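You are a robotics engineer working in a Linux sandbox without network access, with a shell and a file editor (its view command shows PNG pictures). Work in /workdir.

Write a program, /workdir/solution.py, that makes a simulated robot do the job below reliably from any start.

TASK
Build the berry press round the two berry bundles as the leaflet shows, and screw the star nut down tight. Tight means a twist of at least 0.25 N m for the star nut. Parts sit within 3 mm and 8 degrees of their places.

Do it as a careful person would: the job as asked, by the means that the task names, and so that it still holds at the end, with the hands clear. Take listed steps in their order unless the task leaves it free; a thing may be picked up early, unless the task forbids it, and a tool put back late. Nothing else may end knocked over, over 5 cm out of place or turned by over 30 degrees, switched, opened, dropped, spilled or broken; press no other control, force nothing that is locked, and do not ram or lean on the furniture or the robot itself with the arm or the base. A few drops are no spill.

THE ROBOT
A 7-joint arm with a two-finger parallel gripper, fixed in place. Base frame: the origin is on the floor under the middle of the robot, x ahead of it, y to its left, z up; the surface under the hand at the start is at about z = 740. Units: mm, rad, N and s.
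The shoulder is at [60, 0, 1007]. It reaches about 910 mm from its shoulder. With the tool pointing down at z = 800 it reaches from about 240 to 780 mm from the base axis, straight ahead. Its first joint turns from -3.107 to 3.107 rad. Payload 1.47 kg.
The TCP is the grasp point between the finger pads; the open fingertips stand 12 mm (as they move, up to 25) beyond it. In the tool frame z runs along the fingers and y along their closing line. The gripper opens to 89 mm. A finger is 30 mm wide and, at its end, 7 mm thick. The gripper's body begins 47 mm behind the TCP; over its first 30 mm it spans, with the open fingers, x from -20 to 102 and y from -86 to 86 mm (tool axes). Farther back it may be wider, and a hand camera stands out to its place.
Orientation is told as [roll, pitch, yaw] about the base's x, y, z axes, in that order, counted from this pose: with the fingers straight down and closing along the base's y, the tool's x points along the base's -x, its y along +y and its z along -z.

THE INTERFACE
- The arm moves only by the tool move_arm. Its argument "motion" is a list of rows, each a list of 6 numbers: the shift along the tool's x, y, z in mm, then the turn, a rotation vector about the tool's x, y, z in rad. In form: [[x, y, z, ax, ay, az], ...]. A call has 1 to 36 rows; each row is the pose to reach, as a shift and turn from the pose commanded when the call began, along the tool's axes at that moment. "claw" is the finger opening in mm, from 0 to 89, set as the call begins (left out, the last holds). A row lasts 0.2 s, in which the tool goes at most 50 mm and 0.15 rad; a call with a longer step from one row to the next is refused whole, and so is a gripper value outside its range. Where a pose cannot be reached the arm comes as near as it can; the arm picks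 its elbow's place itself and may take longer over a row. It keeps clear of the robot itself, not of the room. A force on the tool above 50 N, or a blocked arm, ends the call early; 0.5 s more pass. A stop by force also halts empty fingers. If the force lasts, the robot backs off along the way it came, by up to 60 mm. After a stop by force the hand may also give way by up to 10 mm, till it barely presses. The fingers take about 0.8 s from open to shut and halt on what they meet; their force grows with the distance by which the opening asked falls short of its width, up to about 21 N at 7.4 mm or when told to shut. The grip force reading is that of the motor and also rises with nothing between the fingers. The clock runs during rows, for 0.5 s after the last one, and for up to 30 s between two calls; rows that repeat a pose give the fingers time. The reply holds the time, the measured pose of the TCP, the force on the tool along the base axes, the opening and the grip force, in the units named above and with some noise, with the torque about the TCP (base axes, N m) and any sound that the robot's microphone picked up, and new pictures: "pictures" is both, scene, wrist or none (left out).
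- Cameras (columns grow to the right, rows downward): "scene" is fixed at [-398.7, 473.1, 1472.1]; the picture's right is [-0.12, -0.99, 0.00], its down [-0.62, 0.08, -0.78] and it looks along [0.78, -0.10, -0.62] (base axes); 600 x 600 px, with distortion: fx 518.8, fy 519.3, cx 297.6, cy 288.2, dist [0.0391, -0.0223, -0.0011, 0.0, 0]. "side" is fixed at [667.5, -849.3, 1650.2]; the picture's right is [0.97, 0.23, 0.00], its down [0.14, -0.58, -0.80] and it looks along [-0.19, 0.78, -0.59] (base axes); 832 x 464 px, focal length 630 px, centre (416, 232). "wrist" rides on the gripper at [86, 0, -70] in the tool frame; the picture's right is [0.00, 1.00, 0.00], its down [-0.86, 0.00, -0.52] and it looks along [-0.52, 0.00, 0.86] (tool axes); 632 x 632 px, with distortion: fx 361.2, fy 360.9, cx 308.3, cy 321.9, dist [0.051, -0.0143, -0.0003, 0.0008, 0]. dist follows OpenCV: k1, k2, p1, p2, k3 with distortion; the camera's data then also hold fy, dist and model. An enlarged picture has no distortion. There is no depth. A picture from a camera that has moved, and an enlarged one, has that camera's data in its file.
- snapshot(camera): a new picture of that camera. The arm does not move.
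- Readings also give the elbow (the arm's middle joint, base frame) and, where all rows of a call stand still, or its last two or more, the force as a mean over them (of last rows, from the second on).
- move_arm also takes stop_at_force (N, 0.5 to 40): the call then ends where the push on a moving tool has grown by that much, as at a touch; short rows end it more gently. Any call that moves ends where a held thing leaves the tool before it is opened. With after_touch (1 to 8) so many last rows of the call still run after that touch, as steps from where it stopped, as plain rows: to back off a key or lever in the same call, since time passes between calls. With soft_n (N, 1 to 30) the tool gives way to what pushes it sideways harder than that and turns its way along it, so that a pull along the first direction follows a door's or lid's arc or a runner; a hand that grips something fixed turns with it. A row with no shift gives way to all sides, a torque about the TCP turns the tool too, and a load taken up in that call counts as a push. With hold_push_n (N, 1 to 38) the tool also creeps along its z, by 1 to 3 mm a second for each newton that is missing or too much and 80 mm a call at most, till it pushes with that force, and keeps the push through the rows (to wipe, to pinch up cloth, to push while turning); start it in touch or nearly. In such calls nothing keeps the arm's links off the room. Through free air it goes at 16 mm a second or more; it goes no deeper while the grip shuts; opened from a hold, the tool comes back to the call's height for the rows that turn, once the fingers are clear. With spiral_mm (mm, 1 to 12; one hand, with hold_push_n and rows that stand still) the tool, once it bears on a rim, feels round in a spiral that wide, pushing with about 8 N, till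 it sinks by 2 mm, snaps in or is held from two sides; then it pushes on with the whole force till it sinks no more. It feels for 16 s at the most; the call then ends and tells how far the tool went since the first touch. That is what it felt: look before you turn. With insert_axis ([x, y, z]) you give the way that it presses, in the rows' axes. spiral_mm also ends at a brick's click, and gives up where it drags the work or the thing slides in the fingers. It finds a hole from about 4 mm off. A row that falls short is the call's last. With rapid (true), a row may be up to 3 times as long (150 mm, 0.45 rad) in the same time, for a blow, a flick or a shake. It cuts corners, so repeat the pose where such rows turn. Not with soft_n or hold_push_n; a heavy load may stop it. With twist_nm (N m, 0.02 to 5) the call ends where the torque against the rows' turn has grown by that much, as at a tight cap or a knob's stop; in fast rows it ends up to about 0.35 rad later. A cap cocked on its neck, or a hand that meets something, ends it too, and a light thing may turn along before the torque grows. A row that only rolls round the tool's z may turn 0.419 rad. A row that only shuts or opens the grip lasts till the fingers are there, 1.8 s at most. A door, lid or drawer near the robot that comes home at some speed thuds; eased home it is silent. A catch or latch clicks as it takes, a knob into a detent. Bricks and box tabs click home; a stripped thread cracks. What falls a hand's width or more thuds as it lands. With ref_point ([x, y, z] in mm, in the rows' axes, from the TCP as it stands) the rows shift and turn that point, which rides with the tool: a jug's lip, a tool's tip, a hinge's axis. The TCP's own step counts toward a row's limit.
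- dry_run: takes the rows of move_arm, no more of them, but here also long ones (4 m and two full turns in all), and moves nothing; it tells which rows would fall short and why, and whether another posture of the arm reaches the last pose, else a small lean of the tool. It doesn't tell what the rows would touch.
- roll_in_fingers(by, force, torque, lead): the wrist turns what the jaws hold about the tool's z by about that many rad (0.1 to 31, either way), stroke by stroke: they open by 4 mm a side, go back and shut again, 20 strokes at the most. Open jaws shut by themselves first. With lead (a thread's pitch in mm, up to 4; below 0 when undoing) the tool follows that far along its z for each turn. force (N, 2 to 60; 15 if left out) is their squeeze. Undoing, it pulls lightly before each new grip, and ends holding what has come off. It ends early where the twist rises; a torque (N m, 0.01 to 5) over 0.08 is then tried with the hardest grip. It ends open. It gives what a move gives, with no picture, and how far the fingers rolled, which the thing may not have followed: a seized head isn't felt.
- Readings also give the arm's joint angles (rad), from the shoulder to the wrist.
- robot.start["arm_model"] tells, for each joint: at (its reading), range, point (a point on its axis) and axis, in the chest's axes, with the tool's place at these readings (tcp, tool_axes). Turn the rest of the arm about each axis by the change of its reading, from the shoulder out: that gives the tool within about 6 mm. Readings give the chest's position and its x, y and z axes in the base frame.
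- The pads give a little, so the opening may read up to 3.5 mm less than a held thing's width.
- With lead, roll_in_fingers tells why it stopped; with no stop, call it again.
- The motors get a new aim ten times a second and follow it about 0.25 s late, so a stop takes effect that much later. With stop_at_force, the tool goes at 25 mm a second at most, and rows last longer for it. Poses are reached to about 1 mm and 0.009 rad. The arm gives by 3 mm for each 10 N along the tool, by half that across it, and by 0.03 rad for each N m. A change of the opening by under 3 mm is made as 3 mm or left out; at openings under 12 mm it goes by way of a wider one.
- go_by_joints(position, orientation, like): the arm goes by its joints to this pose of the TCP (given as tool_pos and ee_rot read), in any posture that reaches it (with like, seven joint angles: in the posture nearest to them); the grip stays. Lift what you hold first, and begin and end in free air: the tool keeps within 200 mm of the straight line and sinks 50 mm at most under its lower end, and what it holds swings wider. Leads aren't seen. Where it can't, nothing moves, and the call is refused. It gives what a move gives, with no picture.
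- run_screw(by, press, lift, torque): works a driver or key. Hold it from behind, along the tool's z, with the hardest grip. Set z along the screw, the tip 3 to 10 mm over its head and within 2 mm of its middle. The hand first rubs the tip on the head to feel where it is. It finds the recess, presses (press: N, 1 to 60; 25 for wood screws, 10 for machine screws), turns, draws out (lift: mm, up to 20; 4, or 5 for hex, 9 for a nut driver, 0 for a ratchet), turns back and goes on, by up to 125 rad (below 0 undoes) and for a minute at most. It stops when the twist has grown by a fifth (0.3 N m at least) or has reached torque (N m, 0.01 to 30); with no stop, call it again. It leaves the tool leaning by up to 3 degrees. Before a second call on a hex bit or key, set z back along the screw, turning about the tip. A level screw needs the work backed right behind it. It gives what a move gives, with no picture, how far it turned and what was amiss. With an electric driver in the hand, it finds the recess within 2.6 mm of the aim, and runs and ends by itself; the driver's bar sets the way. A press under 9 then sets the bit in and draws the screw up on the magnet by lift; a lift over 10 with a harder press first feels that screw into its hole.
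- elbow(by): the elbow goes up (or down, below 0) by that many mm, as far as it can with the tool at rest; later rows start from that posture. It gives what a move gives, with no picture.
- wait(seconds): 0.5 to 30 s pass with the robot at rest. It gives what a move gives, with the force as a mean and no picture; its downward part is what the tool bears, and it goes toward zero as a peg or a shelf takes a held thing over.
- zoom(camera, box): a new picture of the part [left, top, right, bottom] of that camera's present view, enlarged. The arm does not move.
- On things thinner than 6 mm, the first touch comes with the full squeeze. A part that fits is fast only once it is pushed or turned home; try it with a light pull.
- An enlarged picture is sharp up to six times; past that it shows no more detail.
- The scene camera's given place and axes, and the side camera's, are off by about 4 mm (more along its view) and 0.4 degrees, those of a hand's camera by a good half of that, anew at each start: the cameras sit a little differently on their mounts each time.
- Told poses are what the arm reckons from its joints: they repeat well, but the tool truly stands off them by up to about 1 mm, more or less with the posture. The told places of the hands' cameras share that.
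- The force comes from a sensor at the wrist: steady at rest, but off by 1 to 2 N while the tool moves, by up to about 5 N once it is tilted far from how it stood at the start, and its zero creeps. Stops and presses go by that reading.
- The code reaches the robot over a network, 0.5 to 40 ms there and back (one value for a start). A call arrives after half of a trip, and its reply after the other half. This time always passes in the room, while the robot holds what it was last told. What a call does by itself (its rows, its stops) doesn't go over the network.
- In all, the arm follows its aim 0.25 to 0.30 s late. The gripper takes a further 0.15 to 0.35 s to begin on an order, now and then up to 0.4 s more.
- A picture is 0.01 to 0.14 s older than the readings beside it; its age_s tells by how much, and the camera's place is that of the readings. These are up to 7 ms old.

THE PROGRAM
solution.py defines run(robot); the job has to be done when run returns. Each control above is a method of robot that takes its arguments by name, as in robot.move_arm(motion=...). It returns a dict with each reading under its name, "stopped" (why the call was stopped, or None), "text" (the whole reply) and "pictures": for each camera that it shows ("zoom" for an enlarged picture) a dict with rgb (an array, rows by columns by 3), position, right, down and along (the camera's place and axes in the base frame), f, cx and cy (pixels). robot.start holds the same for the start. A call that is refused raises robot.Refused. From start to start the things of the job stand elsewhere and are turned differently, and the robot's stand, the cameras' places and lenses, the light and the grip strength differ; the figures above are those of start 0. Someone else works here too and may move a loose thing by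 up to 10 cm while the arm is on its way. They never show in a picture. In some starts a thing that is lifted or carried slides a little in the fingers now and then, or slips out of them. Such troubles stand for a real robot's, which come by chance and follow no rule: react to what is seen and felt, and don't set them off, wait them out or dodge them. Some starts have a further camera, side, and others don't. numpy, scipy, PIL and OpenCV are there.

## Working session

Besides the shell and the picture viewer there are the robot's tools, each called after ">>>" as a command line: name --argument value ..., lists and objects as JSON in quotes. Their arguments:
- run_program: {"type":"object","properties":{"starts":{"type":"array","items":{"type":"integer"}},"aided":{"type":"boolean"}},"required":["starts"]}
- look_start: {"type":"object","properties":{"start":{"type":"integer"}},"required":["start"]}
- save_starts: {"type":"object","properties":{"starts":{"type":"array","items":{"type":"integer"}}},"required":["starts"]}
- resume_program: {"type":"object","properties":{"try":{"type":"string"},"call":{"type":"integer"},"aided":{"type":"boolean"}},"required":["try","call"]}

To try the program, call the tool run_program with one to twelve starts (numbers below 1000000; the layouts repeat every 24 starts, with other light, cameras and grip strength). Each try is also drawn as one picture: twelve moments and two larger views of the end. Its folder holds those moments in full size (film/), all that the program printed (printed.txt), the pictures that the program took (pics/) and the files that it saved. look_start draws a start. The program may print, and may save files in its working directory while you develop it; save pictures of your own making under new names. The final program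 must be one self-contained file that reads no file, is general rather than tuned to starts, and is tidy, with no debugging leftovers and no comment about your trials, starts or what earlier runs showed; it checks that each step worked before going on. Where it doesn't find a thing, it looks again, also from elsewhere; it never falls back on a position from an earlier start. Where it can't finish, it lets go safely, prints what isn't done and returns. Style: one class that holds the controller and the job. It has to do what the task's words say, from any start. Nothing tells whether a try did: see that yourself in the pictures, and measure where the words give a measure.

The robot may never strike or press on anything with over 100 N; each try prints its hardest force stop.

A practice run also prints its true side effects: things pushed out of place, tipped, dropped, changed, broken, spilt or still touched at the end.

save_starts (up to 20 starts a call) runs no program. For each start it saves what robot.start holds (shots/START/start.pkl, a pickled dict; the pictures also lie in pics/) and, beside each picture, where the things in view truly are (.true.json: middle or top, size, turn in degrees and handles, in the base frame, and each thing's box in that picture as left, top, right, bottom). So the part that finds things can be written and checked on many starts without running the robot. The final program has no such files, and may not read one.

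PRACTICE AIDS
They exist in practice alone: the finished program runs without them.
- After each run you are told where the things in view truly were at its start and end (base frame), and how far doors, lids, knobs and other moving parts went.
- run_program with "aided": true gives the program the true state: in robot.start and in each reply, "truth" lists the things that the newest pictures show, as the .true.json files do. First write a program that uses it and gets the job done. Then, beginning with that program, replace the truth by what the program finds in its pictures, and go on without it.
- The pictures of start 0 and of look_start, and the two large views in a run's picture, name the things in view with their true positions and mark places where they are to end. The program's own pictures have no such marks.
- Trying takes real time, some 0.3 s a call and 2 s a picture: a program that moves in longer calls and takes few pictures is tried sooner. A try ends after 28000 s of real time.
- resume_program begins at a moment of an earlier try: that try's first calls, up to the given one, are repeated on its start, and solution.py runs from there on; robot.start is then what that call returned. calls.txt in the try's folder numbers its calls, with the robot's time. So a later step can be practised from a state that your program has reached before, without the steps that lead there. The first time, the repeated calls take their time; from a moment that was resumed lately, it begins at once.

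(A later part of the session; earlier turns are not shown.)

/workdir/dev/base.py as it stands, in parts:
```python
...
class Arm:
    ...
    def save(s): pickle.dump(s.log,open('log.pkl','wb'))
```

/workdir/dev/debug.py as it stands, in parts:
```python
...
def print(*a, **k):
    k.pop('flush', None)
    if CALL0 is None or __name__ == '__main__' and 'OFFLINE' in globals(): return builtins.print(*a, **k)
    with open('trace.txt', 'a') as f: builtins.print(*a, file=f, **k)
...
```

>>> run_program --starts '[276,277,278,279,280,281,282,283,284,285,286,287]' --aided false

```text
start 276: the program ran to its end; ended at 1287 s after 621 calls; force stops 0; side effects: none; picture: runs/038_start276/film.png
truly, at the start (base frame, mm): berry bundle middle [406.0, 672.0, 776.0], turned -57.0 degrees; berry bundle middle [194.0, 543.0, 776.0], turned -139.0 degrees; oak stave middle [277.0, 455.0, 798.0], turned -30.0 degrees; oak stave middle [315.0, 434.0, 798.0], turned -30.0 degrees; oak stave middle [353.0, 412.0, 798.0], turned -30.0 degrees; oak stave middle [391.0, 390.0, 798.0], turned -30.0 degrees; oak stave middle [430.0, 368.0, 798.0], turned -30.0 degrees; oak stave middle [585.0, 136.0, 798.0], turned -38.0 degrees; oak stave middle [619.0, 108.0, 798.0], turned -38.0 degrees; oak stave middle [654.0, 81.0, 798.0], turned -38.0 degrees; oak stave middle [689.0, 54.0, 798.0], turned -38.0 degrees; oak stave middle [723.0, 27.0, 798.0], turned -38.0 degrees; black hoop middle [527.0, 500.0, 747.0], turned 59.0 degrees; rimmed top hoop middle [833.0, 154.0, 748.0], turned -121.0 degrees; pressing plate middle [895.0, -48.0, 760.0], turned 52.0 degrees; pressing block middle [599.0, 29.0, 751.0], turned 139.0 degrees
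truly, at the end (base frame, mm): berry bundle middle [603.0, 287.0, 798.0], turned -46.0 degrees; berry bundle middle [570.0, 320.0, 798.0], turned 135.0 degrees; oak stave middle [578.0, 355.0, 812.0], turned -81.0 degrees; oak stave middle [610.0, 350.0, 812.0], turned -117.0 degrees; oak stave middle [550.0, 341.0, 812.0], turned -45.0 degrees; oak stave middle [535.0, 312.0, 812.0], turned -9.0 degrees; oak stave middle [540.0, 281.0, 812.0], turned 26.0 degrees; oak stave middle [563.0, 258.0, 812.0], turned 63.0 degrees; oak stave middle [595.0, 252.0, 812.0], turned 99.0 degrees; oak stave middle [624.0, 267.0, 812.0], turned -45.0 degrees; oak stave middle [638.0, 296.0, 812.0], turned -9.0 degrees; oak stave middle [633.0, 327.0, 812.0], turned 27.0 degrees; black hoop middle [587.0, 305.0, 787.0], turned -45.0 degrees; rimmed top hoop middle [587.0, 304.0, 857.0], turned -45.0 degrees; pressing plate middle [588.0, 304.0, 854.0], turned 75.0 degrees; pressing block middle [587.0, 303.0, 885.0], turned 135.0 degrees
The press is built and the star nut is tight.

start 277: the program ran to its end; ended at 1005 s after 508 calls; force stops 0; side effects: none; picture: runs/038_start277/film.png
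truly, at the start (base frame, mm): berry bundle middle [130.0, 500.0, 776.0], turned 164.0 degrees; berry bundle middle [443.0, 699.0, 776.0], turned 48.0 degrees; oak stave middle [238.0, 446.0, 798.0], turned -37.0 degrees; oak stave middle [273.0, 419.0, 798.0], turned -37.0 degrees; oak stave middle [308.0, 393.0, 798.0], turned -37.0 degrees; oak stave middle [343.0, 366.0, 798.0], turned -37.0 degrees; oak stave middle [378.0, 339.0, 798.0], turned -37.0 degrees; oak stave middle [510.0, 178.0, 798.0], turned -40.0 degrees; oak stave middle [544.0, 150.0, 798.0], turned -40.0 degrees; oak stave middle [578.0, 122.0, 798.0], turned -40.0 degrees; oak stave middle [612.0, 94.0, 798.0], turned -40.0 degrees; oak stave middle [646.0, 66.0, 798.0], turned -40.0 degrees; black hoop middle [236.0, 681.0, 747.0], turned -79.0 degrees; rimmed top hoop middle [695.0, 257.0, 748.0], turned 101.0 degrees; pressing plate middle [759.0, 29.0, 760.0], turned -102.0 degrees; pressing block middle [432.0, 579.0, 751.0], turned -177.0 degrees
truly, at the end (base frame, mm): berry bundle middle [500.0, 391.0, 798.0], turned 135.0 degrees; berry bundle middle [533.0, 358.0, 798.0], turned -45.0 degrees; oak stave middle [470.0, 351.0, 812.0], turned -153.0 degrees; oak stave middle [465.0, 383.0, 812.0], turned -9.0 degrees; oak stave middle [508.0, 425.0, 812.0], turned 99.0 degrees; oak stave middle [540.0, 421.0, 812.0], turned -117.0 degrees; oak stave middle [479.0, 411.0, 812.0], turned -45.0 degrees; oak stave middle [493.0, 328.0, 812.0], turned 63.0 degrees; oak stave middle [524.0, 325.0, 812.0], turned 99.0 degrees; oak stave middle [553.0, 338.0, 812.0], turned -45.0 degrees; oak stave middle [568.0, 366.0, 812.0], turned -9.0 degrees; oak stave middle [562.0, 398.0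, 812.0], turned 27.0 degrees; black hoop middle [517.0, 375.0, 787.0], turned -45.0 degrees; rimmed top hoop middle [515.0, 374.0, 857.0], turned 134.0 degrees; pressing plate middle [516.0, 375.0, 854.0], turned -61.0 degrees; pressing block middle [516.0, 375.0, 885.0], turned 135.0 degrees
The press is built and the star nut is tight.

start 278: the program ran to its end; ended at 1022 s after 481 calls; force stops 0; side effects: none; picture: runs/038_start278/film.png
truly, at the start (base frame, mm): berry bundle middle [206.0, 592.0, 776.0], turned 127.0 degrees; berry bundle middle [93.0, 543.0, 776.0], turned -171.0 degrees; oak stave middle [142.0, 368.0, 798.0], turned -27.0 degrees; oak stave middle [181.0, 348.0, 798.0], turned -27.0 degrees; oak stave middle [220.0, 328.0, 798.0], turned -27.0 degrees; oak stave middle [259.0, 308.0, 798.0], turned -27.0 degrees; oak stave middle [298.0, 288.0, 798.0], turned -27.0 degrees; oak stave middle [564.0, 25.0, 798.0], turned -42.0 degrees; oak stave middle [597.0, -5.0, 798.0], turned -42.0 degrees; oak stave middle [629.0, -34.0, 798.0], turned -42.0 degrees; oak stave middle [662.0, -64.0, 798.0], turned -42.0 degrees; oak stave middle [694.0, -94.0, 798.0], turned -42.0 degrees; black hoop middle [350.0, 471.0, 747.0], turned 36.0 degrees; rimmed top hoop middle [654.0, 178.0, 748.0], turned 28.0 degrees; pressing plate middle [854.0, -48.0, 760.0], turned -153.0 degrees; pressing block middle [495.0, 81.0, 751.0], turned -106.0 degrees
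truly, at the end (base frame, mm): berry bundle middle [498.0, 252.0, 798.0], turned -46.0 degrees; berry bundle middle [464.0, 286.0, 798.0], turned 134.0 degrees; oak stave middle [435.0, 246.0, 812.0], turned -153.0 degrees; oak stave middle [444.0, 305.0, 812.0], turned -45.0 degrees; oak stave middle [505.0, 315.0, 812.0], turned -117.0 degrees; oak stave middle [472.0, 320.0, 812.0], turned -80.0 degrees; oak stave middle [430.0, 276.0, 812.0], turned -9.0 degrees; oak stave middle [457.0, 222.0, 812.0], turned 63.0 degrees; oak stave middle [489.0, 217.0, 812.0], turned 99.0 degrees; oak stave middle [518.0, 231.0, 812.0], turned -45.0 degrees; oak stave middle [532.0, 261.0, 812.0], turned -9.0 degrees; oak stave middle [527.0, 293.0, 812.0], turned 27.0 degrees; black hoop middle [482.0, 268.0, 787.0], turned -45.0 degrees; rimmed top hoop middle [482.0, 268.0, 857.0], turned 135.0 degrees; pressing plate middle [481.0, 268.0, 854.0], turned -105.0 degrees; pressing block middle [481.0, 268.0, 885.0], turned -45.0 degrees
The press is built and the star nut is tight.

start 279: the program ran to its end; ended at 1044 s after 513 calls; force stops 0; side effects: none; picture: runs/038_start279/film.png
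truly, at the start (base frame, mm): berry bundle middle [713.0, 18.0, 776.0], turned 59.0 degrees; berry bundle middle [679.0, 367.0, 776.0], turned 1.0 degrees; oak stave middle [486.0, 339.0, 798.0], turned -105.0 degrees; oak stave middle [475.0, 297.0, 798.0], turned -105.0 degrees; oak stave middle [463.0, 254.0, 798.0], turned -105.0 degrees; oak stave middle [452.0, 212.0, 798.0], turned -105.0 degrees; oak stave middle [440.0, 169.0, 798.0], turned -105.0 degrees; oak stave middle [516.0, -247.0, 798.0], turned -91.0 degrees; oak stave middle [515.0, -291.0, 798.0], turned -91.0 degrees; oak stave middle [514.0, -335.0, 798.0], turned -91.0 degrees; oak stave middle [513.0, -379.0, 798.0], turned -91.0 degrees; oak stave middle [512.0, -423.0, 798.0], turned -91.0 degrees; black hoop middle [658.0, 152.0, 747.0], turned -176.0 degrees; rimmed top hoop middle [674.0, -201.0, 748.0], turned -151.0 degrees; pressing plate middle [634.0, -450.0, 760.0], turned -165.0 degrees; pressing block middle [479.0, 65.0, 751.0], turned 119.0 degrees
truly, at the end (base frame, mm): berry bundle middle [629.0, -26.0, 798.0], turned 89.0 degrees; berry bundle middle [629.0, -73.0, 798.0], turned -91.0 degrees; oak stave middle [600.0, -92.0, 812.0], turned -126.0 degrees; oak stave middle [599.0, -8.0, 812.0], turned 127.0 degrees; oak stave middle [630.0, 2.0, 812.0], turned -90.0 degrees; oak stave middle [660.0, -7.0, 812.0], turned -126.0 degrees; oak stave middle [680.0, -34.0, 812.0], turned -162.0 degrees; oak stave middle [581.0, -34.0, 812.0], turned -18.0 degrees; oak stave middle [581.0, -67.0, 812.0], turned 18.0 degrees; oak stave middle [630.0, -102.0, 812.0], turned -89.0 degrees; oak stave middle [661.0, -92.0, 812.0], turned -54.0 degrees; oak stave middle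 [680.0, -66.0, 812.0], turned -18.0 degrees; black hoop middle [631.0, -49.0, 787.0], turned 90.0 degrees; rimmed top hoop middle [631.0, -51.0, 857.0], turned -90.0 degrees; pressing plate middle [630.0, -50.0, 854.0], turned -128.0 degrees; pressing block middle [630.0, -50.0, 885.0], turned 91.0 degrees
The press is built and the star nut is tight.

start 280: the program ran to its end; ended at 1174 s after 572 calls; force stops 0; side effects: none; picture: runs/038_start280/film.png
truly, at the start (base frame, mm): berry bundle middle [227.0, 690.0, 776.0], turned 3.0 degrees; berry bundle middle [405.0, 653.0, 776.0], turned -33.0 degrees; oak stave middle [165.0, 378.0, 798.0], turned -25.0 degrees; oak stave middle [205.0, 360.0, 798.0], turned -25.0 degrees; oak stave middle [244.0, 341.0, 798.0], turned -25.0 degrees; oak stave middle [284.0, 322.0, 798.0], turned -25.0 degrees; oak stave middle [324.0, 304.0, 798.0], turned -25.0 degrees; oak stave middle [499.0, 87.0, 798.0], turned -40.0 degrees; oak stave middle [532.0, 59.0, 798.0], turned -40.0 degrees; oak stave middle [566.0, 31.0, 798.0], turned -40.0 degrees; oak stave middle [600.0, 2.0, 798.0], turned -40.0 degrees; oak stave middle [634.0, -26.0, 798.0], turned -40.0 degrees; black hoop middle [379.0, 446.0, 747.0], turned -131.0 degrees; rimmed top hoop middle [726.0, 114.0, 748.0], turned -80.0 degrees; pressing plate middle [777.0, -93.0, 760.0], turned -68.0 degrees; pressing block middle [396.0, 151.0, 751.0], turned 65.0 degrees
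truly, at the end (base frame, mm): berry bundle middle [500.0, 321.0, 798.0], turned 134.0 degrees; berry bundle middle [533.0, 287.0, 798.0], turned -45.0 degrees; oak stave middle [465.0, 312.0, 812.0], turned -8.0 degrees; oak stave middle [508.0, 355.0, 812.0], turned -82.0 degrees; oak stave middle [540.0, 351.0, 812.0], turned -117.0 degrees; oak stave middle [479.0, 340.0, 812.0], turned -45.0 degrees; oak stave middle [470.0, 280.0, 812.0], turned 26.0 degrees; oak stave middle [493.0, 258.0, 812.0], turned 63.0 degrees; oak stave middle [525.0, 253.0, 812.0], turned 99.0 degrees; oak stave middle [553.0, 267.0, 812.0], turned -45.0 degrees; oak stave middle [568.0, 296.0, 812.0], turned -9.0 degrees; oak stave middle [563.0, 328.0, 812.0], turned 27.0 degrees; black hoop middle [516.0, 305.0, 787.0], turned 135.0 degrees; rimmed top hoop middle [517.0, 303.0, 857.0], turned -45.0 degrees; pressing plate middle [516.0, 305.0, 854.0], turned -28.0 degrees; pressing block middle [516.0, 304.0, 885.0], turned 135.0 degrees
The press is built and the star nut is tight.

start 281: the program ran to its end; ended at 1098 s after 561 calls; force stops 0; side effects: none; picture: runs/038_start281/film.png
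truly, at the start (base frame, mm): berry bundle middle [588.0, 522.0, 776.0], turned 91.0 degrees; berry bundle middle [383.0, 670.0, 776.0], turned -39.0 degrees; oak stave middle [228.0, 579.0, 798.0], turned -52.0 degrees; oak stave middle [255.0, 545.0, 798.0], turned -52.0 degrees; oak stave middle [282.0, 510.0, 798.0], turned -52.0 degrees; oak stave middle [309.0, 475.0, 798.0], turned -52.0 degrees; oak stave middle [336.0, 440.0, 798.0], turned -52.0 degrees; oak stave middle [671.0, 141.0, 798.0], turned -73.0 degrees; oak stave middle [684.0, 99.0, 798.0], turned -73.0 degrees; oak stave middle [697.0, 57.0, 798.0], turned -73.0 degrees; oak stave middle [710.0, 15.0, 798.0], turned -73.0 degrees; oak stave middle [723.0, -27.0, 798.0], turned -73.0 degrees; black hoop middle [453.0, 549.0, 747.0], turned 50.0 degrees; rimmed top hoop middle [726.0, 249.0, 748.0], turned 139.0 degrees; pressing plate middle [567.0, 191.0, 760.0], turned -179.0 degrees; pressing block middle [476.0, 270.0, 751.0], turned -103.0 degrees
truly, at the end (base frame, mm): berry bundle middle [570.0, 392.0, 798.0], turned 135.0 degrees; berry bundle middle [603.0, 357.0, 798.0], turned -45.0 degrees; oak stave middle [541.0, 351.0, 812.0], turned -153.0 degrees; oak stave middle [535.0, 383.0, 812.0], turned -9.0 degrees; oak stave middle [550.0, 412.0, 812.0], turned -45.0 degrees; oak stave middle [579.0, 426.0, 812.0], turned -81.0 degrees; oak stave middle [610.0, 421.0, 812.0], turned -117.0 degrees; oak stave middle [564.0, 328.0, 812.0], turned -117.0 degrees; oak stave middle [596.0, 323.0, 812.0], turned -81.0 degrees; oak stave middle [624.0, 338.0, 812.0], turned -45.0 degrees; oak stave middle [638.0, 366.0, 812.0], turned -9.0 degrees; oak stave middle [633.0, 398.0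, 812.0], turned 27.0 degrees; black hoop middle [587.0, 375.0, 787.0], turned -45.0 degrees; rimmed top hoop middle [588.0, 374.0, 857.0], turned 135.0 degrees; pressing plate middle [587.0, 374.0, 854.0], turned -151.0 degrees; pressing block middle [587.0, 374.0, 885.0], turned -44.0 degrees
The press is built and the star nut is tight.

start 282: the program ran to its end; ended at 988 s after 485 calls; force stops 0; side effects: none; picture: runs/038_start282/film.png
truly, at the start (base frame, mm): berry bundle middle [126.0, 512.0, 776.0], turned -69.0 degrees; berry bundle middle [268.0, 824.0, 776.0], turned -151.0 degrees; oak stave middle [160.0, 454.0, 798.0], turned -51.0 degrees; oak stave middle [187.0, 419.0, 798.0], turned -51.0 degrees; oak stave middle [215.0, 385.0, 798.0], turned -51.0 degrees; oak stave middle [243.0, 351.0, 798.0], turned -51.0 degrees; oak stave middle [270.0, 317.0, 798.0], turned -51.0 degrees; oak stave middle [510.0, 180.0, 798.0], turned -52.0 degrees; oak stave middle [537.0, 145.0, 798.0], turned -52.0 degrees; oak stave middle [564.0, 111.0, 798.0], turned -52.0 degrees; oak stave middle [592.0, 76.0, 798.0], turned -52.0 degrees; oak stave middle [619.0, 41.0, 798.0], turned -52.0 degrees; black hoop middle [325.0, 522.0, 747.0], turned 53.0 degrees; rimmed top hoop middle [611.0, 273.0, 748.0], turned 34.0 degrees; pressing plate middle [749.0, -29.0, 760.0], turned -113.0 degrees; pressing block middle [250.0, 713.0, 751.0], turned -145.0 degrees
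truly, at the end (base frame, mm): berry bundle middle [429.0, 391.0, 798.0], turned 134.0 degrees; berry bundle middle [462.0, 358.0, 798.0], turned -46.0 degrees; oak stave middle [399.0, 351.0, 812.0], turned -153.0 degrees; oak stave middle [394.0, 383.0, 812.0], turned 171.0 degrees; oak stave middle [408.0, 411.0, 812.0], turned -45.0 degrees; oak stave middle [437.0, 426.0, 812.0], turned -80.0 degrees; oak stave middle [469.0, 421.0, 812.0], turned -117.0 degrees; oak stave middle [422.0, 329.0, 812.0], turned 63.0 degrees; oak stave middle [454.0, 323.0, 812.0], turned 99.0 degrees; oak stave middle [482.0, 338.0, 812.0], turned -45.0 degrees; oak stave middle [497.0, 366.0, 812.0], turned -10.0 degrees; oak stave middle [492.0, 398.0, 812.0], turned 26.0 degrees; black hoop middle [446.0, 375.0, 787.0], turned -44.0 degrees; rimmed top hoop middle [446.0, 375.0, 857.0], turned 135.0 degrees; pressing plate middle [446.0, 374.0, 854.0], turned -64.0 degrees; pressing block middle [445.0, 374.0, 885.0], turned 135.0 degrees
The press is built and the star nut is tight.

start 283: the program ran to its end; ended at 1037 s after 504 calls; force stops 0; side effects: none; picture: runs/038_start283/film.png
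truly, at the start (base frame, mm): berry bundle middle [458.0, 689.0, 776.0], turned 63.0 degrees; berry bundle middle [332.0, 598.0, 776.0], turned 106.0 degrees; oak stave middle [177.0, 425.0, 798.0], turned -26.0 degrees; oak stave middle [217.0, 406.0, 798.0], turned -26.0 degrees; oak stave middle [256.0, 387.0, 798.0], turned -26.0 degrees; oak stave middle [296.0, 368.0, 798.0], turned -26.0 degrees; oak stave middle [336.0, 349.0, 798.0], turned -26.0 degrees; oak stave middle [490.0, 83.0, 798.0], turned -41.0 degrees; oak stave middle [523.0, 54.0, 798.0], turned -41.0 degrees; oak stave middle [557.0, 26.0, 798.0], turned -41.0 degrees; oak stave middle [590.0, -3.0, 798.0], turned -41.0 degrees; oak stave middle [623.0, -32.0, 798.0], turned -41.0 degrees; black hoop middle [403.0, 499.0, 747.0], turned 43.0 degrees; rimmed top hoop middle [727.0, 201.0, 748.0], turned 153.0 degrees; pressing plate middle [773.0, -44.0, 760.0], turned 123.0 degrees; pressing block middle [548.0, 445.0, 751.0], turned -10.0 degrees
truly, at the end (base frame, mm): berry bundle middle [532.0, 287.0, 798.0], turned -45.0 degrees; berry bundle middle [499.0, 321.0, 798.0], turned 135.0 degrees; oak stave middle [469.0, 281.0, 812.0], turned -153.0 degrees; oak stave middle [508.0, 355.0, 812.0], turned -81.0 degrees; oak stave middle [539.0, 351.0, 812.0], turned -117.0 degrees; oak stave middle [479.0, 340.0, 812.0], turned -45.0 degrees; oak stave middle [493.0, 258.0, 812.0], turned 63.0 degrees; oak stave middle [465.0, 312.0, 812.0], turned -9.0 degrees; oak stave middle [525.0, 253.0, 812.0], turned 99.0 degrees; oak stave middle [553.0, 267.0, 812.0], turned -45.0 degrees; oak stave middle [567.0, 296.0, 812.0], turned -9.0 degrees; oak stave middle [562.0, 327.0, 812.0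], turned 27.0 degrees; black hoop middle [515.0, 304.0, 787.0], turned -46.0 degrees; rimmed top hoop middle [517.0, 303.0, 857.0], turned 135.0 degrees; pressing plate middle [517.0, 304.0, 854.0], turned 174.0 degrees; pressing block middle [516.0, 304.0, 885.0], turned -45.0 degrees
The press is built and the star nut is tight.

start 284: the program ran to its end; ended at 1123 s after 538 calls; force stops 0; side effects: none; picture: runs/038_start284/film.png
truly, at the start (base frame, mm): berry bundle middle [96.0, 484.0, 776.0], turned -82.0 degrees; berry bundle middle [314.0, 704.0, 776.0], turned -26.0 degrees; oak stave middle [126.0, 565.0, 798.0], turned -46.0 degrees; oak stave middle [157.0, 533.0, 798.0], turned -46.0 degrees; oak stave middle [187.0, 501.0, 798.0], turned -46.0 degrees; oak stave middle [218.0, 469.0, 798.0], turned -46.0 degrees; oak stave middle [248.0, 438.0, 798.0], turned -46.0 degrees; oak stave middle [606.0, 264.0, 798.0], turned -50.0 degrees; oak stave middle [635.0, 230.0, 798.0], turned -50.0 degrees; oak stave middle [663.0, 197.0, 798.0], turned -50.0 degrees; oak stave middle [692.0, 163.0, 798.0], turned -50.0 degrees; oak stave middle [720.0, 130.0, 798.0], turned -50.0 degrees; black hoop middle [356.0, 519.0, 747.0], turned 156.0 degrees; rimmed top hoop middle [839.0, 305.0, 748.0], turned -24.0 degrees; pressing plate middle [655.0, 14.0, 760.0], turned -85.0 degrees; pressing block middle [208.0, 634.0, 751.0], turned -113.0 degrees
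truly, at the end (base frame, mm): berry bundle middle [465.0, 426.0, 798.0], turned 134.0 degrees; berry bundle middle [498.0, 393.0, 798.0], turned -46.0 degrees; oak stave middle [435.0, 386.0, 812.0], turned -153.0 degrees; oak stave middle [430.0, 418.0, 812.0], turned -9.0 degrees; oak stave middle [444.0, 447.0, 812.0], turned -45.0 degrees; oak stave middle [473.0, 462.0, 812.0], turned -81.0 degrees; oak stave middle [504.0, 457.0, 812.0], turned -117.0 degrees; oak stave middle [457.0, 363.0, 812.0], turned -117.0 degrees; oak stave middle [489.0, 358.0, 812.0], turned -81.0 degrees; oak stave middle [518.0, 373.0, 812.0], turned -45.0 degrees; oak stave middle [532.0, 402.0, 812.0], turned -9.0 degrees; oak stave middle [527.0, 434.0, 812.0], turned 27.0 degrees; black hoop middle [481.0, 409.0, 787.0], turned 134.0 degrees; rimmed top hoop middle [480.0, 410.0, 857.0], turned -45.0 degrees; pressing plate middle [481.0, 410.0, 854.0], turned -54.0 degrees; pressing block middle [480.0, 409.0, 885.0], turned 136.0 degrees
The press is built and the star nut is tight.

start 285: the program ran to its end; ended at 1108 s after 533 calls; force stops 0; side effects: none; picture: runs/038_start285/film.png
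truly, at the start (base frame, mm): berry bundle middle [388.0, 459.0, 776.0], turned 8.0 degrees; berry bundle middle [497.0, 438.0, 776.0], turned -135.0 degrees; oak stave middle [17.0, 449.0, 798.0], turned -22.0 degrees; oak stave middle [58.0, 433.0, 798.0], turned -22.0 degrees; oak stave middle [98.0, 417.0, 798.0], turned -22.0 degrees; oak stave middle [139.0, 400.0, 798.0], turned -22.0 degrees; oak stave middle [180.0, 384.0, 798.0], turned -22.0 degrees; oak stave middle [373.0, 107.0, 798.0], turned -36.0 degrees; oak stave middle [409.0, 81.0, 798.0], turned -36.0 degrees; oak stave middle [444.0, 55.0, 798.0], turned -36.0 degrees; oak stave middle [480.0, 29.0, 798.0], turned -36.0 degrees; oak stave middle [515.0, 3.0, 798.0], turned -36.0 degrees; black hoop middle [272.0, 509.0, 747.0], turned 41.0 degrees; rimmed top hoop middle [547.0, 275.0, 748.0], turned -143.0 degrees; pressing plate middle [765.0, 218.0, 760.0], turned 143.0 degrees; pressing block middle [256.0, 339.0, 751.0], turned 161.0 degrees
truly, at the end (base frame, mm): berry bundle middle [393.0, 356.0, 798.0], turned 135.0 degrees; berry bundle middle [427.0, 323.0, 798.0], turned -45.0 degrees; oak stave middle [462.0, 331.0, 812.0], turned 172.0 degrees; oak stave middle [447.0, 302.0, 812.0], turned 134.0 degrees; oak stave middle [387.0, 293.0, 812.0], turned 63.0 degrees; oak stave middle [364.0, 316.0, 812.0], turned -153.0 degrees; oak stave middle [359.0, 347.0, 812.0], turned -9.0 degrees; oak stave middle [434.0, 386.0, 812.0], turned -117.0 degrees; oak stave middle [402.0, 391.0, 812.0], turned -81.0 degrees; oak stave middle [373.0, 376.0, 812.0], turned -45.0 degrees; oak stave middle [419.0, 288.0, 812.0], turned 99.0 degrees; oak stave middle [456.0, 363.0, 812.0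], turned 27.0 degrees; black hoop middle [411.0, 339.0, 787.0], turned -45.0 degrees; rimmed top hoop middle [411.0, 340.0, 857.0], turned -45.0 degrees; pressing plate middle [410.0, 339.0, 854.0], turned 176.0 degrees; pressing block middle [410.0, 339.0, 885.0], turned 135.0 degrees
The press is built and the star nut is tight.

start 286: the program ran to its end; ended at 967 s after 477 calls; force stops 0; side effects: none; picture: runs/038_start286/film.png
truly, at the start (base frame, mm): berry bundle middle [75.0, 471.0, 776.0], turned -71.0 degrees; berry bundle middle [322.0, 613.0, 776.0], turned -125.0 degrees; oak stave middle [140.0, 431.0, 798.0], turned -42.0 degrees; oak stave middle [173.0, 402.0, 798.0], turned -42.0 degrees; oak stave middle [206.0, 373.0, 798.0], turned -42.0 degrees; oak stave middle [238.0, 343.0, 798.0], turned -42.0 degrees; oak stave middle [271.0, 314.0, 798.0], turned -42.0 degrees; oak stave middle [435.0, 101.0, 798.0], turned -47.0 degrees; oak stave middle [465.0, 69.0, 798.0], turned -47.0 degrees; oak stave middle [495.0, 37.0, 798.0], turned -47.0 degrees; oak stave middle [525.0, 4.0, 798.0], turned -47.0 degrees; oak stave middle [555.0, -28.0, 798.0], turned -47.0 degrees; black hoop middle [326.0, 421.0, 747.0], turned 138.0 degrees; rimmed top hoop middle [633.0, 208.0, 748.0], turned 63.0 degrees; pressing plate middle [734.0, -6.0, 760.0], turned 115.0 degrees; pressing block middle [374.0, 196.0, 751.0], turned 69.0 degrees
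truly, at the end (base frame, mm): berry bundle middle [500.0, 320.0, 798.0], turned 135.0 degrees; berry bundle middle [533.0, 287.0, 798.0], turned -45.0 degrees; oak stave middle [524.0, 253.0, 812.0], turned -80.0 degrees; oak stave middle [493.0, 258.0, 812.0], turned 63.0 degrees; oak stave middle [465.0, 312.0, 812.0], turned -9.0 degrees; oak stave middle [508.0, 355.0, 812.0], turned -81.0 degrees; oak stave middle [540.0, 350.0, 812.0], turned -117.0 degrees; oak stave middle [480.0, 340.0, 812.0], turned -45.0 degrees; oak stave middle [470.0, 280.0, 812.0], turned 27.0 degrees; oak stave middle [553.0, 267.0, 812.0], turned -45.0 degrees; oak stave middle [567.0, 295.0, 812.0], turned -9.0 degrees; oak stave middle [562.0, 327.0, 812.0], turned 27.0 degrees; black hoop middle [515.0, 304.0, 787.0], turned 135.0 degrees; rimmed top hoop middle [516.0, 304.0, 857.0], turned 135.0 degrees; pressing plate middle [516.0, 303.0, 854.0], turned 156.0 degrees; pressing block middle [516.0, 304.0, 885.0], turned -45.0 degrees
The press is built and the star nut is tight.

start 287: the program ran to its end; ended at 961 s after 466 calls; force stops 0; side effects: none; picture: runs/038_start287/film.png
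truly, at the start (base frame, mm): berry bundle middle [196.0, 443.0, 776.0], turned -114.0 degrees; berry bundle middle [323.0, 620.0, 776.0], turned 158.0 degrees; oak stave middle [327.0, 471.0, 798.0], turned -46.0 degrees; oak stave middle [357.0, 439.0, 798.0], turned -46.0 degrees; oak stave middle [387.0, 407.0, 798.0], turned -46.0 degrees; oak stave middle [418.0, 375.0, 798.0], turned -46.0 degrees; oak stave middle [448.0, 343.0, 798.0], turned -46.0 degrees; oak stave middle [569.0, 94.0, 798.0], turned -49.0 degrees; oak stave middle [598.0, 61.0, 798.0], turned -49.0 degrees; oak stave middle [627.0, 28.0, 798.0], turned -49.0 degrees; oak stave middle [656.0, -6.0, 798.0], turned -49.0 degrees; oak stave middle [685.0, -39.0, 798.0], turned -49.0 degrees; black hoop middle [478.0, 497.0, 747.0], turned 132.0 degrees; rimmed top hoop middle [713.0, 223.0, 748.0], turned 117.0 degrees; pressing plate middle [888.0, 57.0, 760.0], turned 21.0 degrees; pressing block middle [561.0, -10.0, 751.0], turned -56.0 degrees
truly, at the end (base frame, mm): berry bundle middle [535.0, 285.0, 798.0], turned 135.0 degrees; berry bundle middle [569.0, 252.0, 798.0], turned -45.0 degrees; oak stave middle [528.0, 222.0, 812.0], turned -118.0 degrees; oak stave middle [505.0, 245.0, 812.0], turned -153.0 degrees; oak stave middle [501.0, 276.0, 812.0], turned 172.0 degrees; oak stave middle [543.0, 320.0, 812.0], turned -81.0 degrees; oak stave middle [515.0, 305.0, 812.0], turned -45.0 degrees; oak stave middle [575.0, 315.0, 812.0], turned -117.0 degrees; oak stave middle [559.0, 218.0, 812.0], turned -81.0 degrees; oak stave middle [588.0, 232.0, 812.0], turned -45.0 degrees; oak stave middle [603.0, 260.0, 812.0], turned -9.0 degrees; oak stave middle [598.0, 292.0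, 812.0], turned 27.0 degrees; black hoop middle [551.0, 269.0, 787.0], turned 135.0 degrees; rimmed top hoop middle [553.0, 268.0, 857.0], turned 136.0 degrees; pressing plate middle [551.0, 269.0, 854.0], turned 60.0 degrees; pressing block middle [552.0, 269.0, 885.0], turned -44.0 degrees
The press is built and the star nut is tight.
```

```bash
cd /workdir; ls runs/038_start276; head -5 runs/038_start276/calls.txt | cut -c1-300; for s in $(seq 276 287); do echo "== $s"; tail -6 runs/038_start$s/calls.txt | cut -c1-260; grep -ciE "thud|left the tool|leaves|slip" runs/038_start$s/calls.txt; done
```

```text
calls.txt
film
film.png
pics
printed.txt
solution.py
1 3.5 s go_by_joints
2 4.5 s wait
3 4.5 s zoom
4 6.6 s go_by_joints
5 7.6 s wait
== 276
616 1115.7 s move_arm
617 1168.2 s roll_in_fingers
618 1222.4 s roll_in_fingers
619 1272.1 s roll_in_fingers
620 1284.9 s roll_in_fingers
621 1286.6 s move_arm
0
== 277
503 836.9 s move_arm
504 889.3 s roll_in_fingers
505 941.5 s roll_in_fingers
506 990.8 s roll_in_fingers
507 1003.1 s roll_in_fingers
508 1004.9 s move_arm
0
== 278
476 850.3 s move_arm
477 904.3 s roll_in_fingers
478 958.4 s roll_in_fingers
479 1007.3 s roll_in_fingers
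480 1020.3 s roll_in_fingers
481 1022.1 s move_arm
0
== 279
508 872.3 s move_arm
509 926.3 s roll_in_fingers
510 980.3 s roll_in_fingers
511 1029.3 s roll_in_fingers
512 1042.1 s roll_in_fingers
513 1043.9 s move_arm
0
== 280
566 1003.6 s move_arm
567 1057.1 s roll_in_fingers
568 1111.0 s roll_in_fingers
569 1159.5 s roll_in_fingers
570 1172.2 s roll_in_fingers
571 1174.0 s move_arm
0
== 281
556 931.2 s move_arm
557 982.2 s roll_in_fingers
558 1035.8 s roll_in_fingers
559 1083.7 s roll_in_fingers
560 1096.3 s roll_in_fingers
561 1098.0 s move_arm
0
== 282
480 816.6 s move_arm
481 870.5 s roll_in_fingers
482 923.2 s roll_in_fingers
483 973.5 s roll_in_fingers
484 986.6 s roll_in_fingers
485 988.4 s move_arm
0
== 283
499 868.0 s move_arm
500 921.3 s roll_in_fingers
501 974.1 s roll_in_fingers
502 1022.7 s roll_in_fingers
503 1035.4 s roll_in_fingers
504 1037.2 s move_arm
0
== 284
532 951.2 s move_arm
533 1005.0 s roll_in_fingers
534 1059.8 s roll_in_fingers
535 1108.3 s roll_in_fingers
536 1121.2 s roll_in_fingers
537 1123.0 s move_arm
0
== 285
528 931.5 s move_arm
529 986.7 s roll_in_fingers
530 1042.5 s roll_in_fingers
531 1092.6 s roll_in_fingers
532 1105.8 s roll_in_fingers
533 1107.6 s move_arm
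0
== 286
472 796.3 s move_arm
473 850.5 s roll_in_fingers
474 904.5 s roll_in_fingers
475 952.3 s roll_in_fingers
476 965.2 s roll_in_fingers
477 967.0 s move_arm
0
== 287
461 792.1 s move_arm
462 844.4 s roll_in_fingers
463 898.6 s roll_in_fingers
464 946.6 s roll_in_fingers
465 959.5 s roll_in_fingers
466 961.2 s move_arm
0
```

View /workdir/runs/038_start276/film.png

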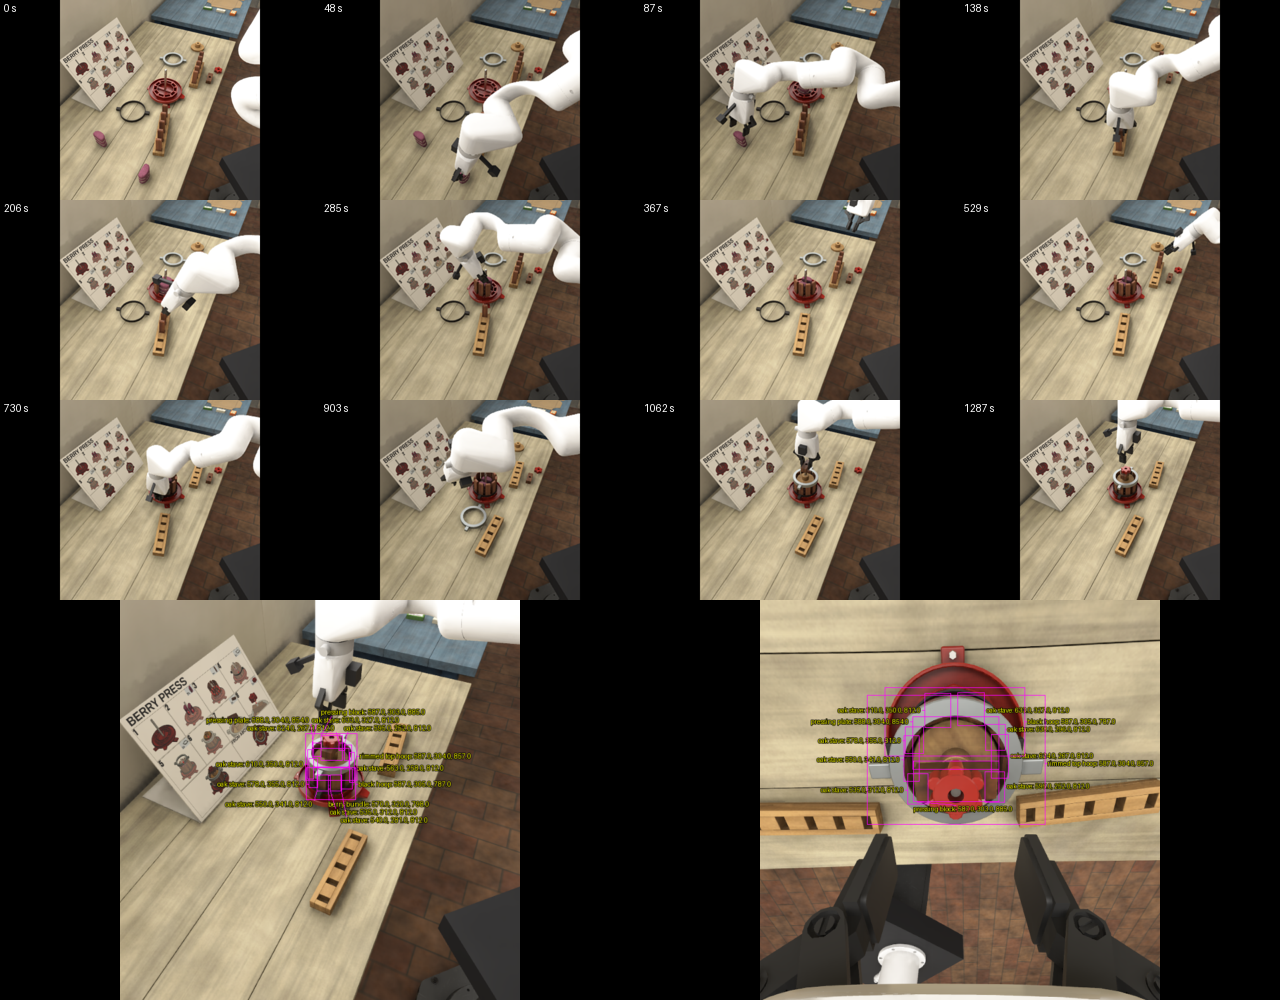

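```bash
cd /workdir; ls runs/038_start276/film; ls runs/038_start276/pics | wc -l; awk '$2>=690 && $2<=960' runs/038_start276/calls.txt | awk '{printf "%s:%s:%s  ", $1,$2,$4} END{print ""}'; ls runs/038_start276/pics | grep -v json | tr '\n' ' ' | cut -c1-3000
```

```text
00_0s.png
01_48s.png
02_87s.png
03_138s.png
04_206s.png
05_285s.png
06_367s.png
07_529s.png
08_730s.png
09_903s.png
10_1062s.png
11_1287s.png
286
413:691.7:move_arm  414:692.7:wait  415:692.8:zoom  416:694.2:move_arm  417:696.1:move_arm  418:701.9:move_arm  419:703.1:move_arm  420:708.6:move_arm  421:714.0:move_arm  422:715.0:wait  423:715.0:zoom  424:716.7:move_arm  425:719.6:move_arm  426:720.6:wait  427:720.6:zoom  428:729.1:move_arm  429:729.9:move_arm  430:731.0:move_arm  431:732.5:move_arm  432:733.6:wait  433:733.6:zoom  434:735.5:go_by_joints  435:738.4:go_by_joints  436:740.0:go_by_joints  437:741.0:wait  438:741.0:zoom  439:746.4:go_by_joints  440:747.4:wait  441:747.4:zoom  442:749.3:move_arm  443:752.0:move_arm  444:753.0:wait  445:753.0:zoom  446:754.8:move_arm  447:756.7:move_arm  448:760.3:move_arm  449:762.2:move_arm  450:763.8:move_arm  451:765.3:go_by_joints  452:766.3:wait  453:766.3:zoom  454:767.6:go_by_joints  455:768.6:wait  456:768.6:zoom  457:772.1:go_by_joints  458:773.1:wait  459:773.1:zoom  460:779.4:go_by_joints  461:780.4:wait  462:780.4:zoom  463:812.2:go_by_joints  464:813.2:wait  465:813.2:zoom  466:818.4:go_by_joints  467:819.4:wait  468:819.4:zoom  469:820.7:move_arm  470:823.0:move_arm  471:824.1:wait  472:824.1:zoom  473:825.6:move_arm  474:827.8:move_arm  475:833.0:move_arm  476:838.6:move_arm  477:843.9:move_arm  478:849.3:move_arm  479:852.0:move_arm  480:857.4:move_arm  481:861.1:move_arm  482:862.1:wait  483:862.1:zoom  484:863.2:move_arm  485:866.1:move_arm  486:867.3:move_arm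  487:868.8:move_arm  488:870.1:go_by_joints  489:871.1:wait  490:871.1:zoom  491:874.1:go_by_joints  492:875.1:wait  493:875.1:zoom  494:876.2:move_arm  495:878.5:move_arm  496:879.5:wait  497:879.5:zoom  498:880.9:move_arm  499:882.8:move_arm  500:888.2:move_arm  501:893.6:move_arm  502:897.9:move_arm  503:899.2:move_arm  504:900.8:move_arm  505:902.4:go_by_joints  506:903.4:wait  507:903.4:zoom  508:905.6:go_by_joints  509:906.6:wait  510:906.7:zoom  511:911.6:go_by_joints  512:912.7:wait  513:912.7:zoom  514:915.6:go_by_joints  515:916.6:wait  516:916.6:zoom  517:945.7:go_by_joints  518:946.7:wait  519:946.7:zoom  520:948.6:go_by_joints  521:949.6:wait  522:949.6:zoom  523:950.8:move_arm  524:953.1:move_arm  525:954.1:wait  526:954.1:zoom  527:955.5:move_arm  528:959.3:move_arm  
000_scene.png 000_side.png 000_wrist.png 003_zoom.png 007_zoom.png 010_zoom.png 014_zoom.png 017_zoom.png 021_zoom.png 025_zoom.png 029_zoom.png 034_zoom.png 039_zoom.png 045_zoom.png 050_zoom.png 057_zoom.png 061_zoom.png 064_zoom.png 069_zoom.png 078_zoom.png 082_zoom.png 089_zoom.png 092_zoom.png 097_zoom.png 101_zoom.png 109_zoom.png 114_zoom.png 121_zoom.png 124_zoom.png 129_zoom.png 133_zoom.png 139_zoom.png 144_zoom.png 150_zoom.png 154_zoom.png 158_zoom.png 162_zoom.png 170_zoom.png 173_zoom.png 180_zoom.png 183_zoom.png 187_zoom.png 191_zoom.png 199_zoom.png 203_zoom.png 210_zoom.png 213_zoom.png 217_zoom.png 221_zoom.png 228_zoom.png 233_zoom.png 238_zoom.png 241_zoom.png 245_zoom.png 249_zoom.png 258_zoom.png 261_zoom.png 264_zoom.png 267_zoom.png 271_zoom.png 274_zoom.png 278_zoom.png 284_zoom.png 288_zoom.png 294_zoom.png 297_zoom.png 301_zoom.png 305_zoom.png 310_zoom.png 314_zoom.png 320_zoom.png 323_zoom.png 326_zoom.png 331_zoom.png 336_zoom.png 340_zoom.png 346_zoom.png 349_zoom.png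 353_zoom.png 357_zoom.png 364_zoom.png 368_zoom.png 373_zoom.png 377_zoom.png 380_zoom.png 384_zoom.png 391_zoom.png 396_zoom.png 402_zoom.png 407_zoom.png 411_zoom.png 415_zoom.png 419_zoom.png 423_zoom.png 426_zoom.png 429_zoom.png 433_zoom.png 438_zoom.png 444_zoom.png 451_zoom.png 455_zoom.png 460_zoom.png 468_zoom.png 472_zoom.png 479_zoom.png 484_zoom.png 487_zoom.png 491_zoom.png 499_zoom.png 503_zoom.png 506_zoom.png 509_zoom.png 513_zoom.png 516_zoom.png 520_zoom.png 532_zoom.png 539_zoom.png 542_zoom.png 546_zoom.png 557_zoom.png 560_zoom.png 563_zoom.png 566_zoom.png 569_zoom.png 572_zoom.png 577_zoom.png 587_zoom.png 591_zoom.png 597_zoom.png 600_zoom.png 605_zoom.png 609_zoom.png 615_zoom.png 620_zoom.png 625_zoom.png 629_zoom.png 633_zoom.png 640_zoom.png 646_zoom.png 649_zoom.png 653_zoom.png 657_zoom.png 663_zoom.png 
```

```bash
cd /workdir; grep -n "def " src/c_job.py; wc -l src/*.py
```

```text
25:def evenly(count):
29:def grips(anchors, width, depths, leans=LEANS, offsets=(0,), cost=0.0):
36:def side_grips(anchors, width, side):
43:def bar_grips(anchors, width, thickness, depths, offsets=(0,)):
53:def waist_grips(waist, width, thickness, cost=5):
65:def level_grips(bundle_pose):
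78:def tumbled_nut_grips():
87:def lug_grips():
94:def wall_grips(edge, inner, depths):
107:def block_grips():
178:def pinch_grips(kind):
184:def alike(kind):
190:def middle(kind, pose):
194:def grounded(kind, pose):
199:def spun(mesh, pose, yaw):
205:def nearest_lies(kind, pose):
207:    def nearness(lie):
214:def resting(kind, lie, spot):
220:def pose_of(way):
225:def points_of(thing):
229:def faces_of(things):
233:def box_gap(boxes, points):
240:def box_corners(boxes):
247:    def __init__(self, robot):
270:    def note(self, reply):
277:    def forward(self, joints):
288:    def posture(self, tool):
308:    def reach(self, *tools):
317:    def move(self, goal, step=20.0, rest=0, **options):
328:    def set_fingers(self, opening):
337:    def glide(self, joints):
350:    def swing(self, joints):
366:    def obstacles(self, without=None):
369:    def clearance(self, tool, boxes, points):
372:    def route(self, goal):
377:        def room(joints):
385:        def raised(tool, z):
393:        def clear(first, last):
411:    def travel(self, goal):
417:    def view_of(self, picture):
425:    def look(self, points=None, margin=12):
440:    def look_from(self, eye, yaw, pitch, points=None):
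445:    def look_at(self, points, slant=0.2, distance=260, earlier=(), margin=30):
464:    def overview(self, bearings, radius):
471:    def cover(self, views, things, table_only=False):
483:    def from_edge(self, points):
490:    def bearing(self, spot):
493:    def others(self, thing):
496:    def near(self, thing, spot=None):
503:    def spot_base(self, views):
516:    def seek(self, views, mesh, colours, pose, period, radius):
523:    def likely_spots(self, views, colours, height):
535:    def add(self, kind, pose):
540:    def find_base(self, rough, radius):
557:    def find_table(self, views):
578:    def find_leaflet(self, views):
586:    def calibrate(self, views):
602:        def residuals(state):
614:    def find_parts(self, views):
640:    def best_fit(self, part, views, guesses, spread, **options):
642:        def merit(match):
651:    def colour_share(self, part, view, pose):
658:    def inspect(self, part):
676:    def confirm(self, part):
688:    def same_colour(self, part):
692:    def identify(self, part, spot):
701:    def remeasure(self, part):
706:    def guess_poses(self, part, spot, views):
722:    def recognise(self, part, spot, views):
743:    def search(self, part):
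763:    def measure_held(self, points=np.zeros((0, 3))):
784:    def trace(self, *items, **named):
789:    def obstacles_round(self, spot, without):
793:    def strain(self, tool, width, points, least):
804:    def ways_in(self, part, place, slack):
825:    def access(self, part, pose, grip, points):
834:    def direct_plan(self, part, pose, ways):
851:    def table_stops(self, part, lie):
866:    def rack_slots(self):
869:    def stops(self, part):
880:    def picks(self, part, pose, known=None):
890:    def ways_aside(self, part, picks, group):
903:    def staged_plan(self, part, pose, ways):
917:    def rescue_plan(self, part):
926:    def plan(self, part, place):
948:    def holding(self):
951:    def held_height(self):
954:    def lose(self, part):
957:    def draw_clear(self):
969:        def room(shift):
975:    def lift(self):
985:    def close_on(self, part, grip):
1002:    def true_up_racks(self, part):
1010:    def pick(self, part, grip, turn):
1025:    def let_go(self):
1030:    def line_up(self, way):
1043:    def can_finish(self, way, goal):
1050:    def lower(self, tool):
1060:    def deliver(self, way):
1064:        def above(height):
1091:    def tip_down(self, place):
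1098:    def set_down(self):
1113:    def misfit(self, part, place):
1119:    def in_place(self, part, place, aside=None, turned=0.1):
1124:    def slide_home(self, part, place):
1137:    def seated(self, part, place):
1147:    def start_thread(self):
1166:    def tighten(self):
1178:    def locate(self, part):
1184:    def attempt(self, part, places):
1219:    def count_placed(self, kind):
1222:    def rank(self, part):
1228:    def fit_next(self, kind):
1242:    def survey(self):
1260:    def build(self):
1269:    def give_up(self, reason):
1282:    def work(self):
1292:def run(robot):
  208 src/a_geo.py
  222 src/b_vis.py
 1293 src/c_job.py
 1723 total
```

```bash
cd /workdir; python - <<'E'
from PIL import Image
a=[Image.open(f'runs/038_start276/film/{n}.png').convert('RGB') for n in ('08_730s','09_903s','11_1287s')]
w=sum(i.width for i in a);m=Image.new('RGB',(w,a[0].height));x=0
for i in a: m.paste(i,(x,0));x+=i.width
m.save('/tmp/f1.png');print(m.size)
import glob,os
from PIL import ImageDraw
fs=sorted(glob.glob('runs/038_start276/pics/*_zoom.png'))
fs=[f for f in fs if 460<=int(os.path.basename(f)[:3])<=572]
print(len(fs))
S=300;cols=6;rows=(len(fs)+cols-1)//cols
m=Image.new('RGB',(S*cols,S*rows))
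for k,f in enumerate(fs):
    i=Image.open(f).convert('RGB');i.thumbnail((S,S));ImageDraw.Draw(i).text((4,4),os.path.basename(f)[:3],fill=(255,255,0));m.paste(i,(k%cols*S,k//cols*S))
m.save('/tmp/f2.png')
E
```

```text
(1920, 400)
24
```

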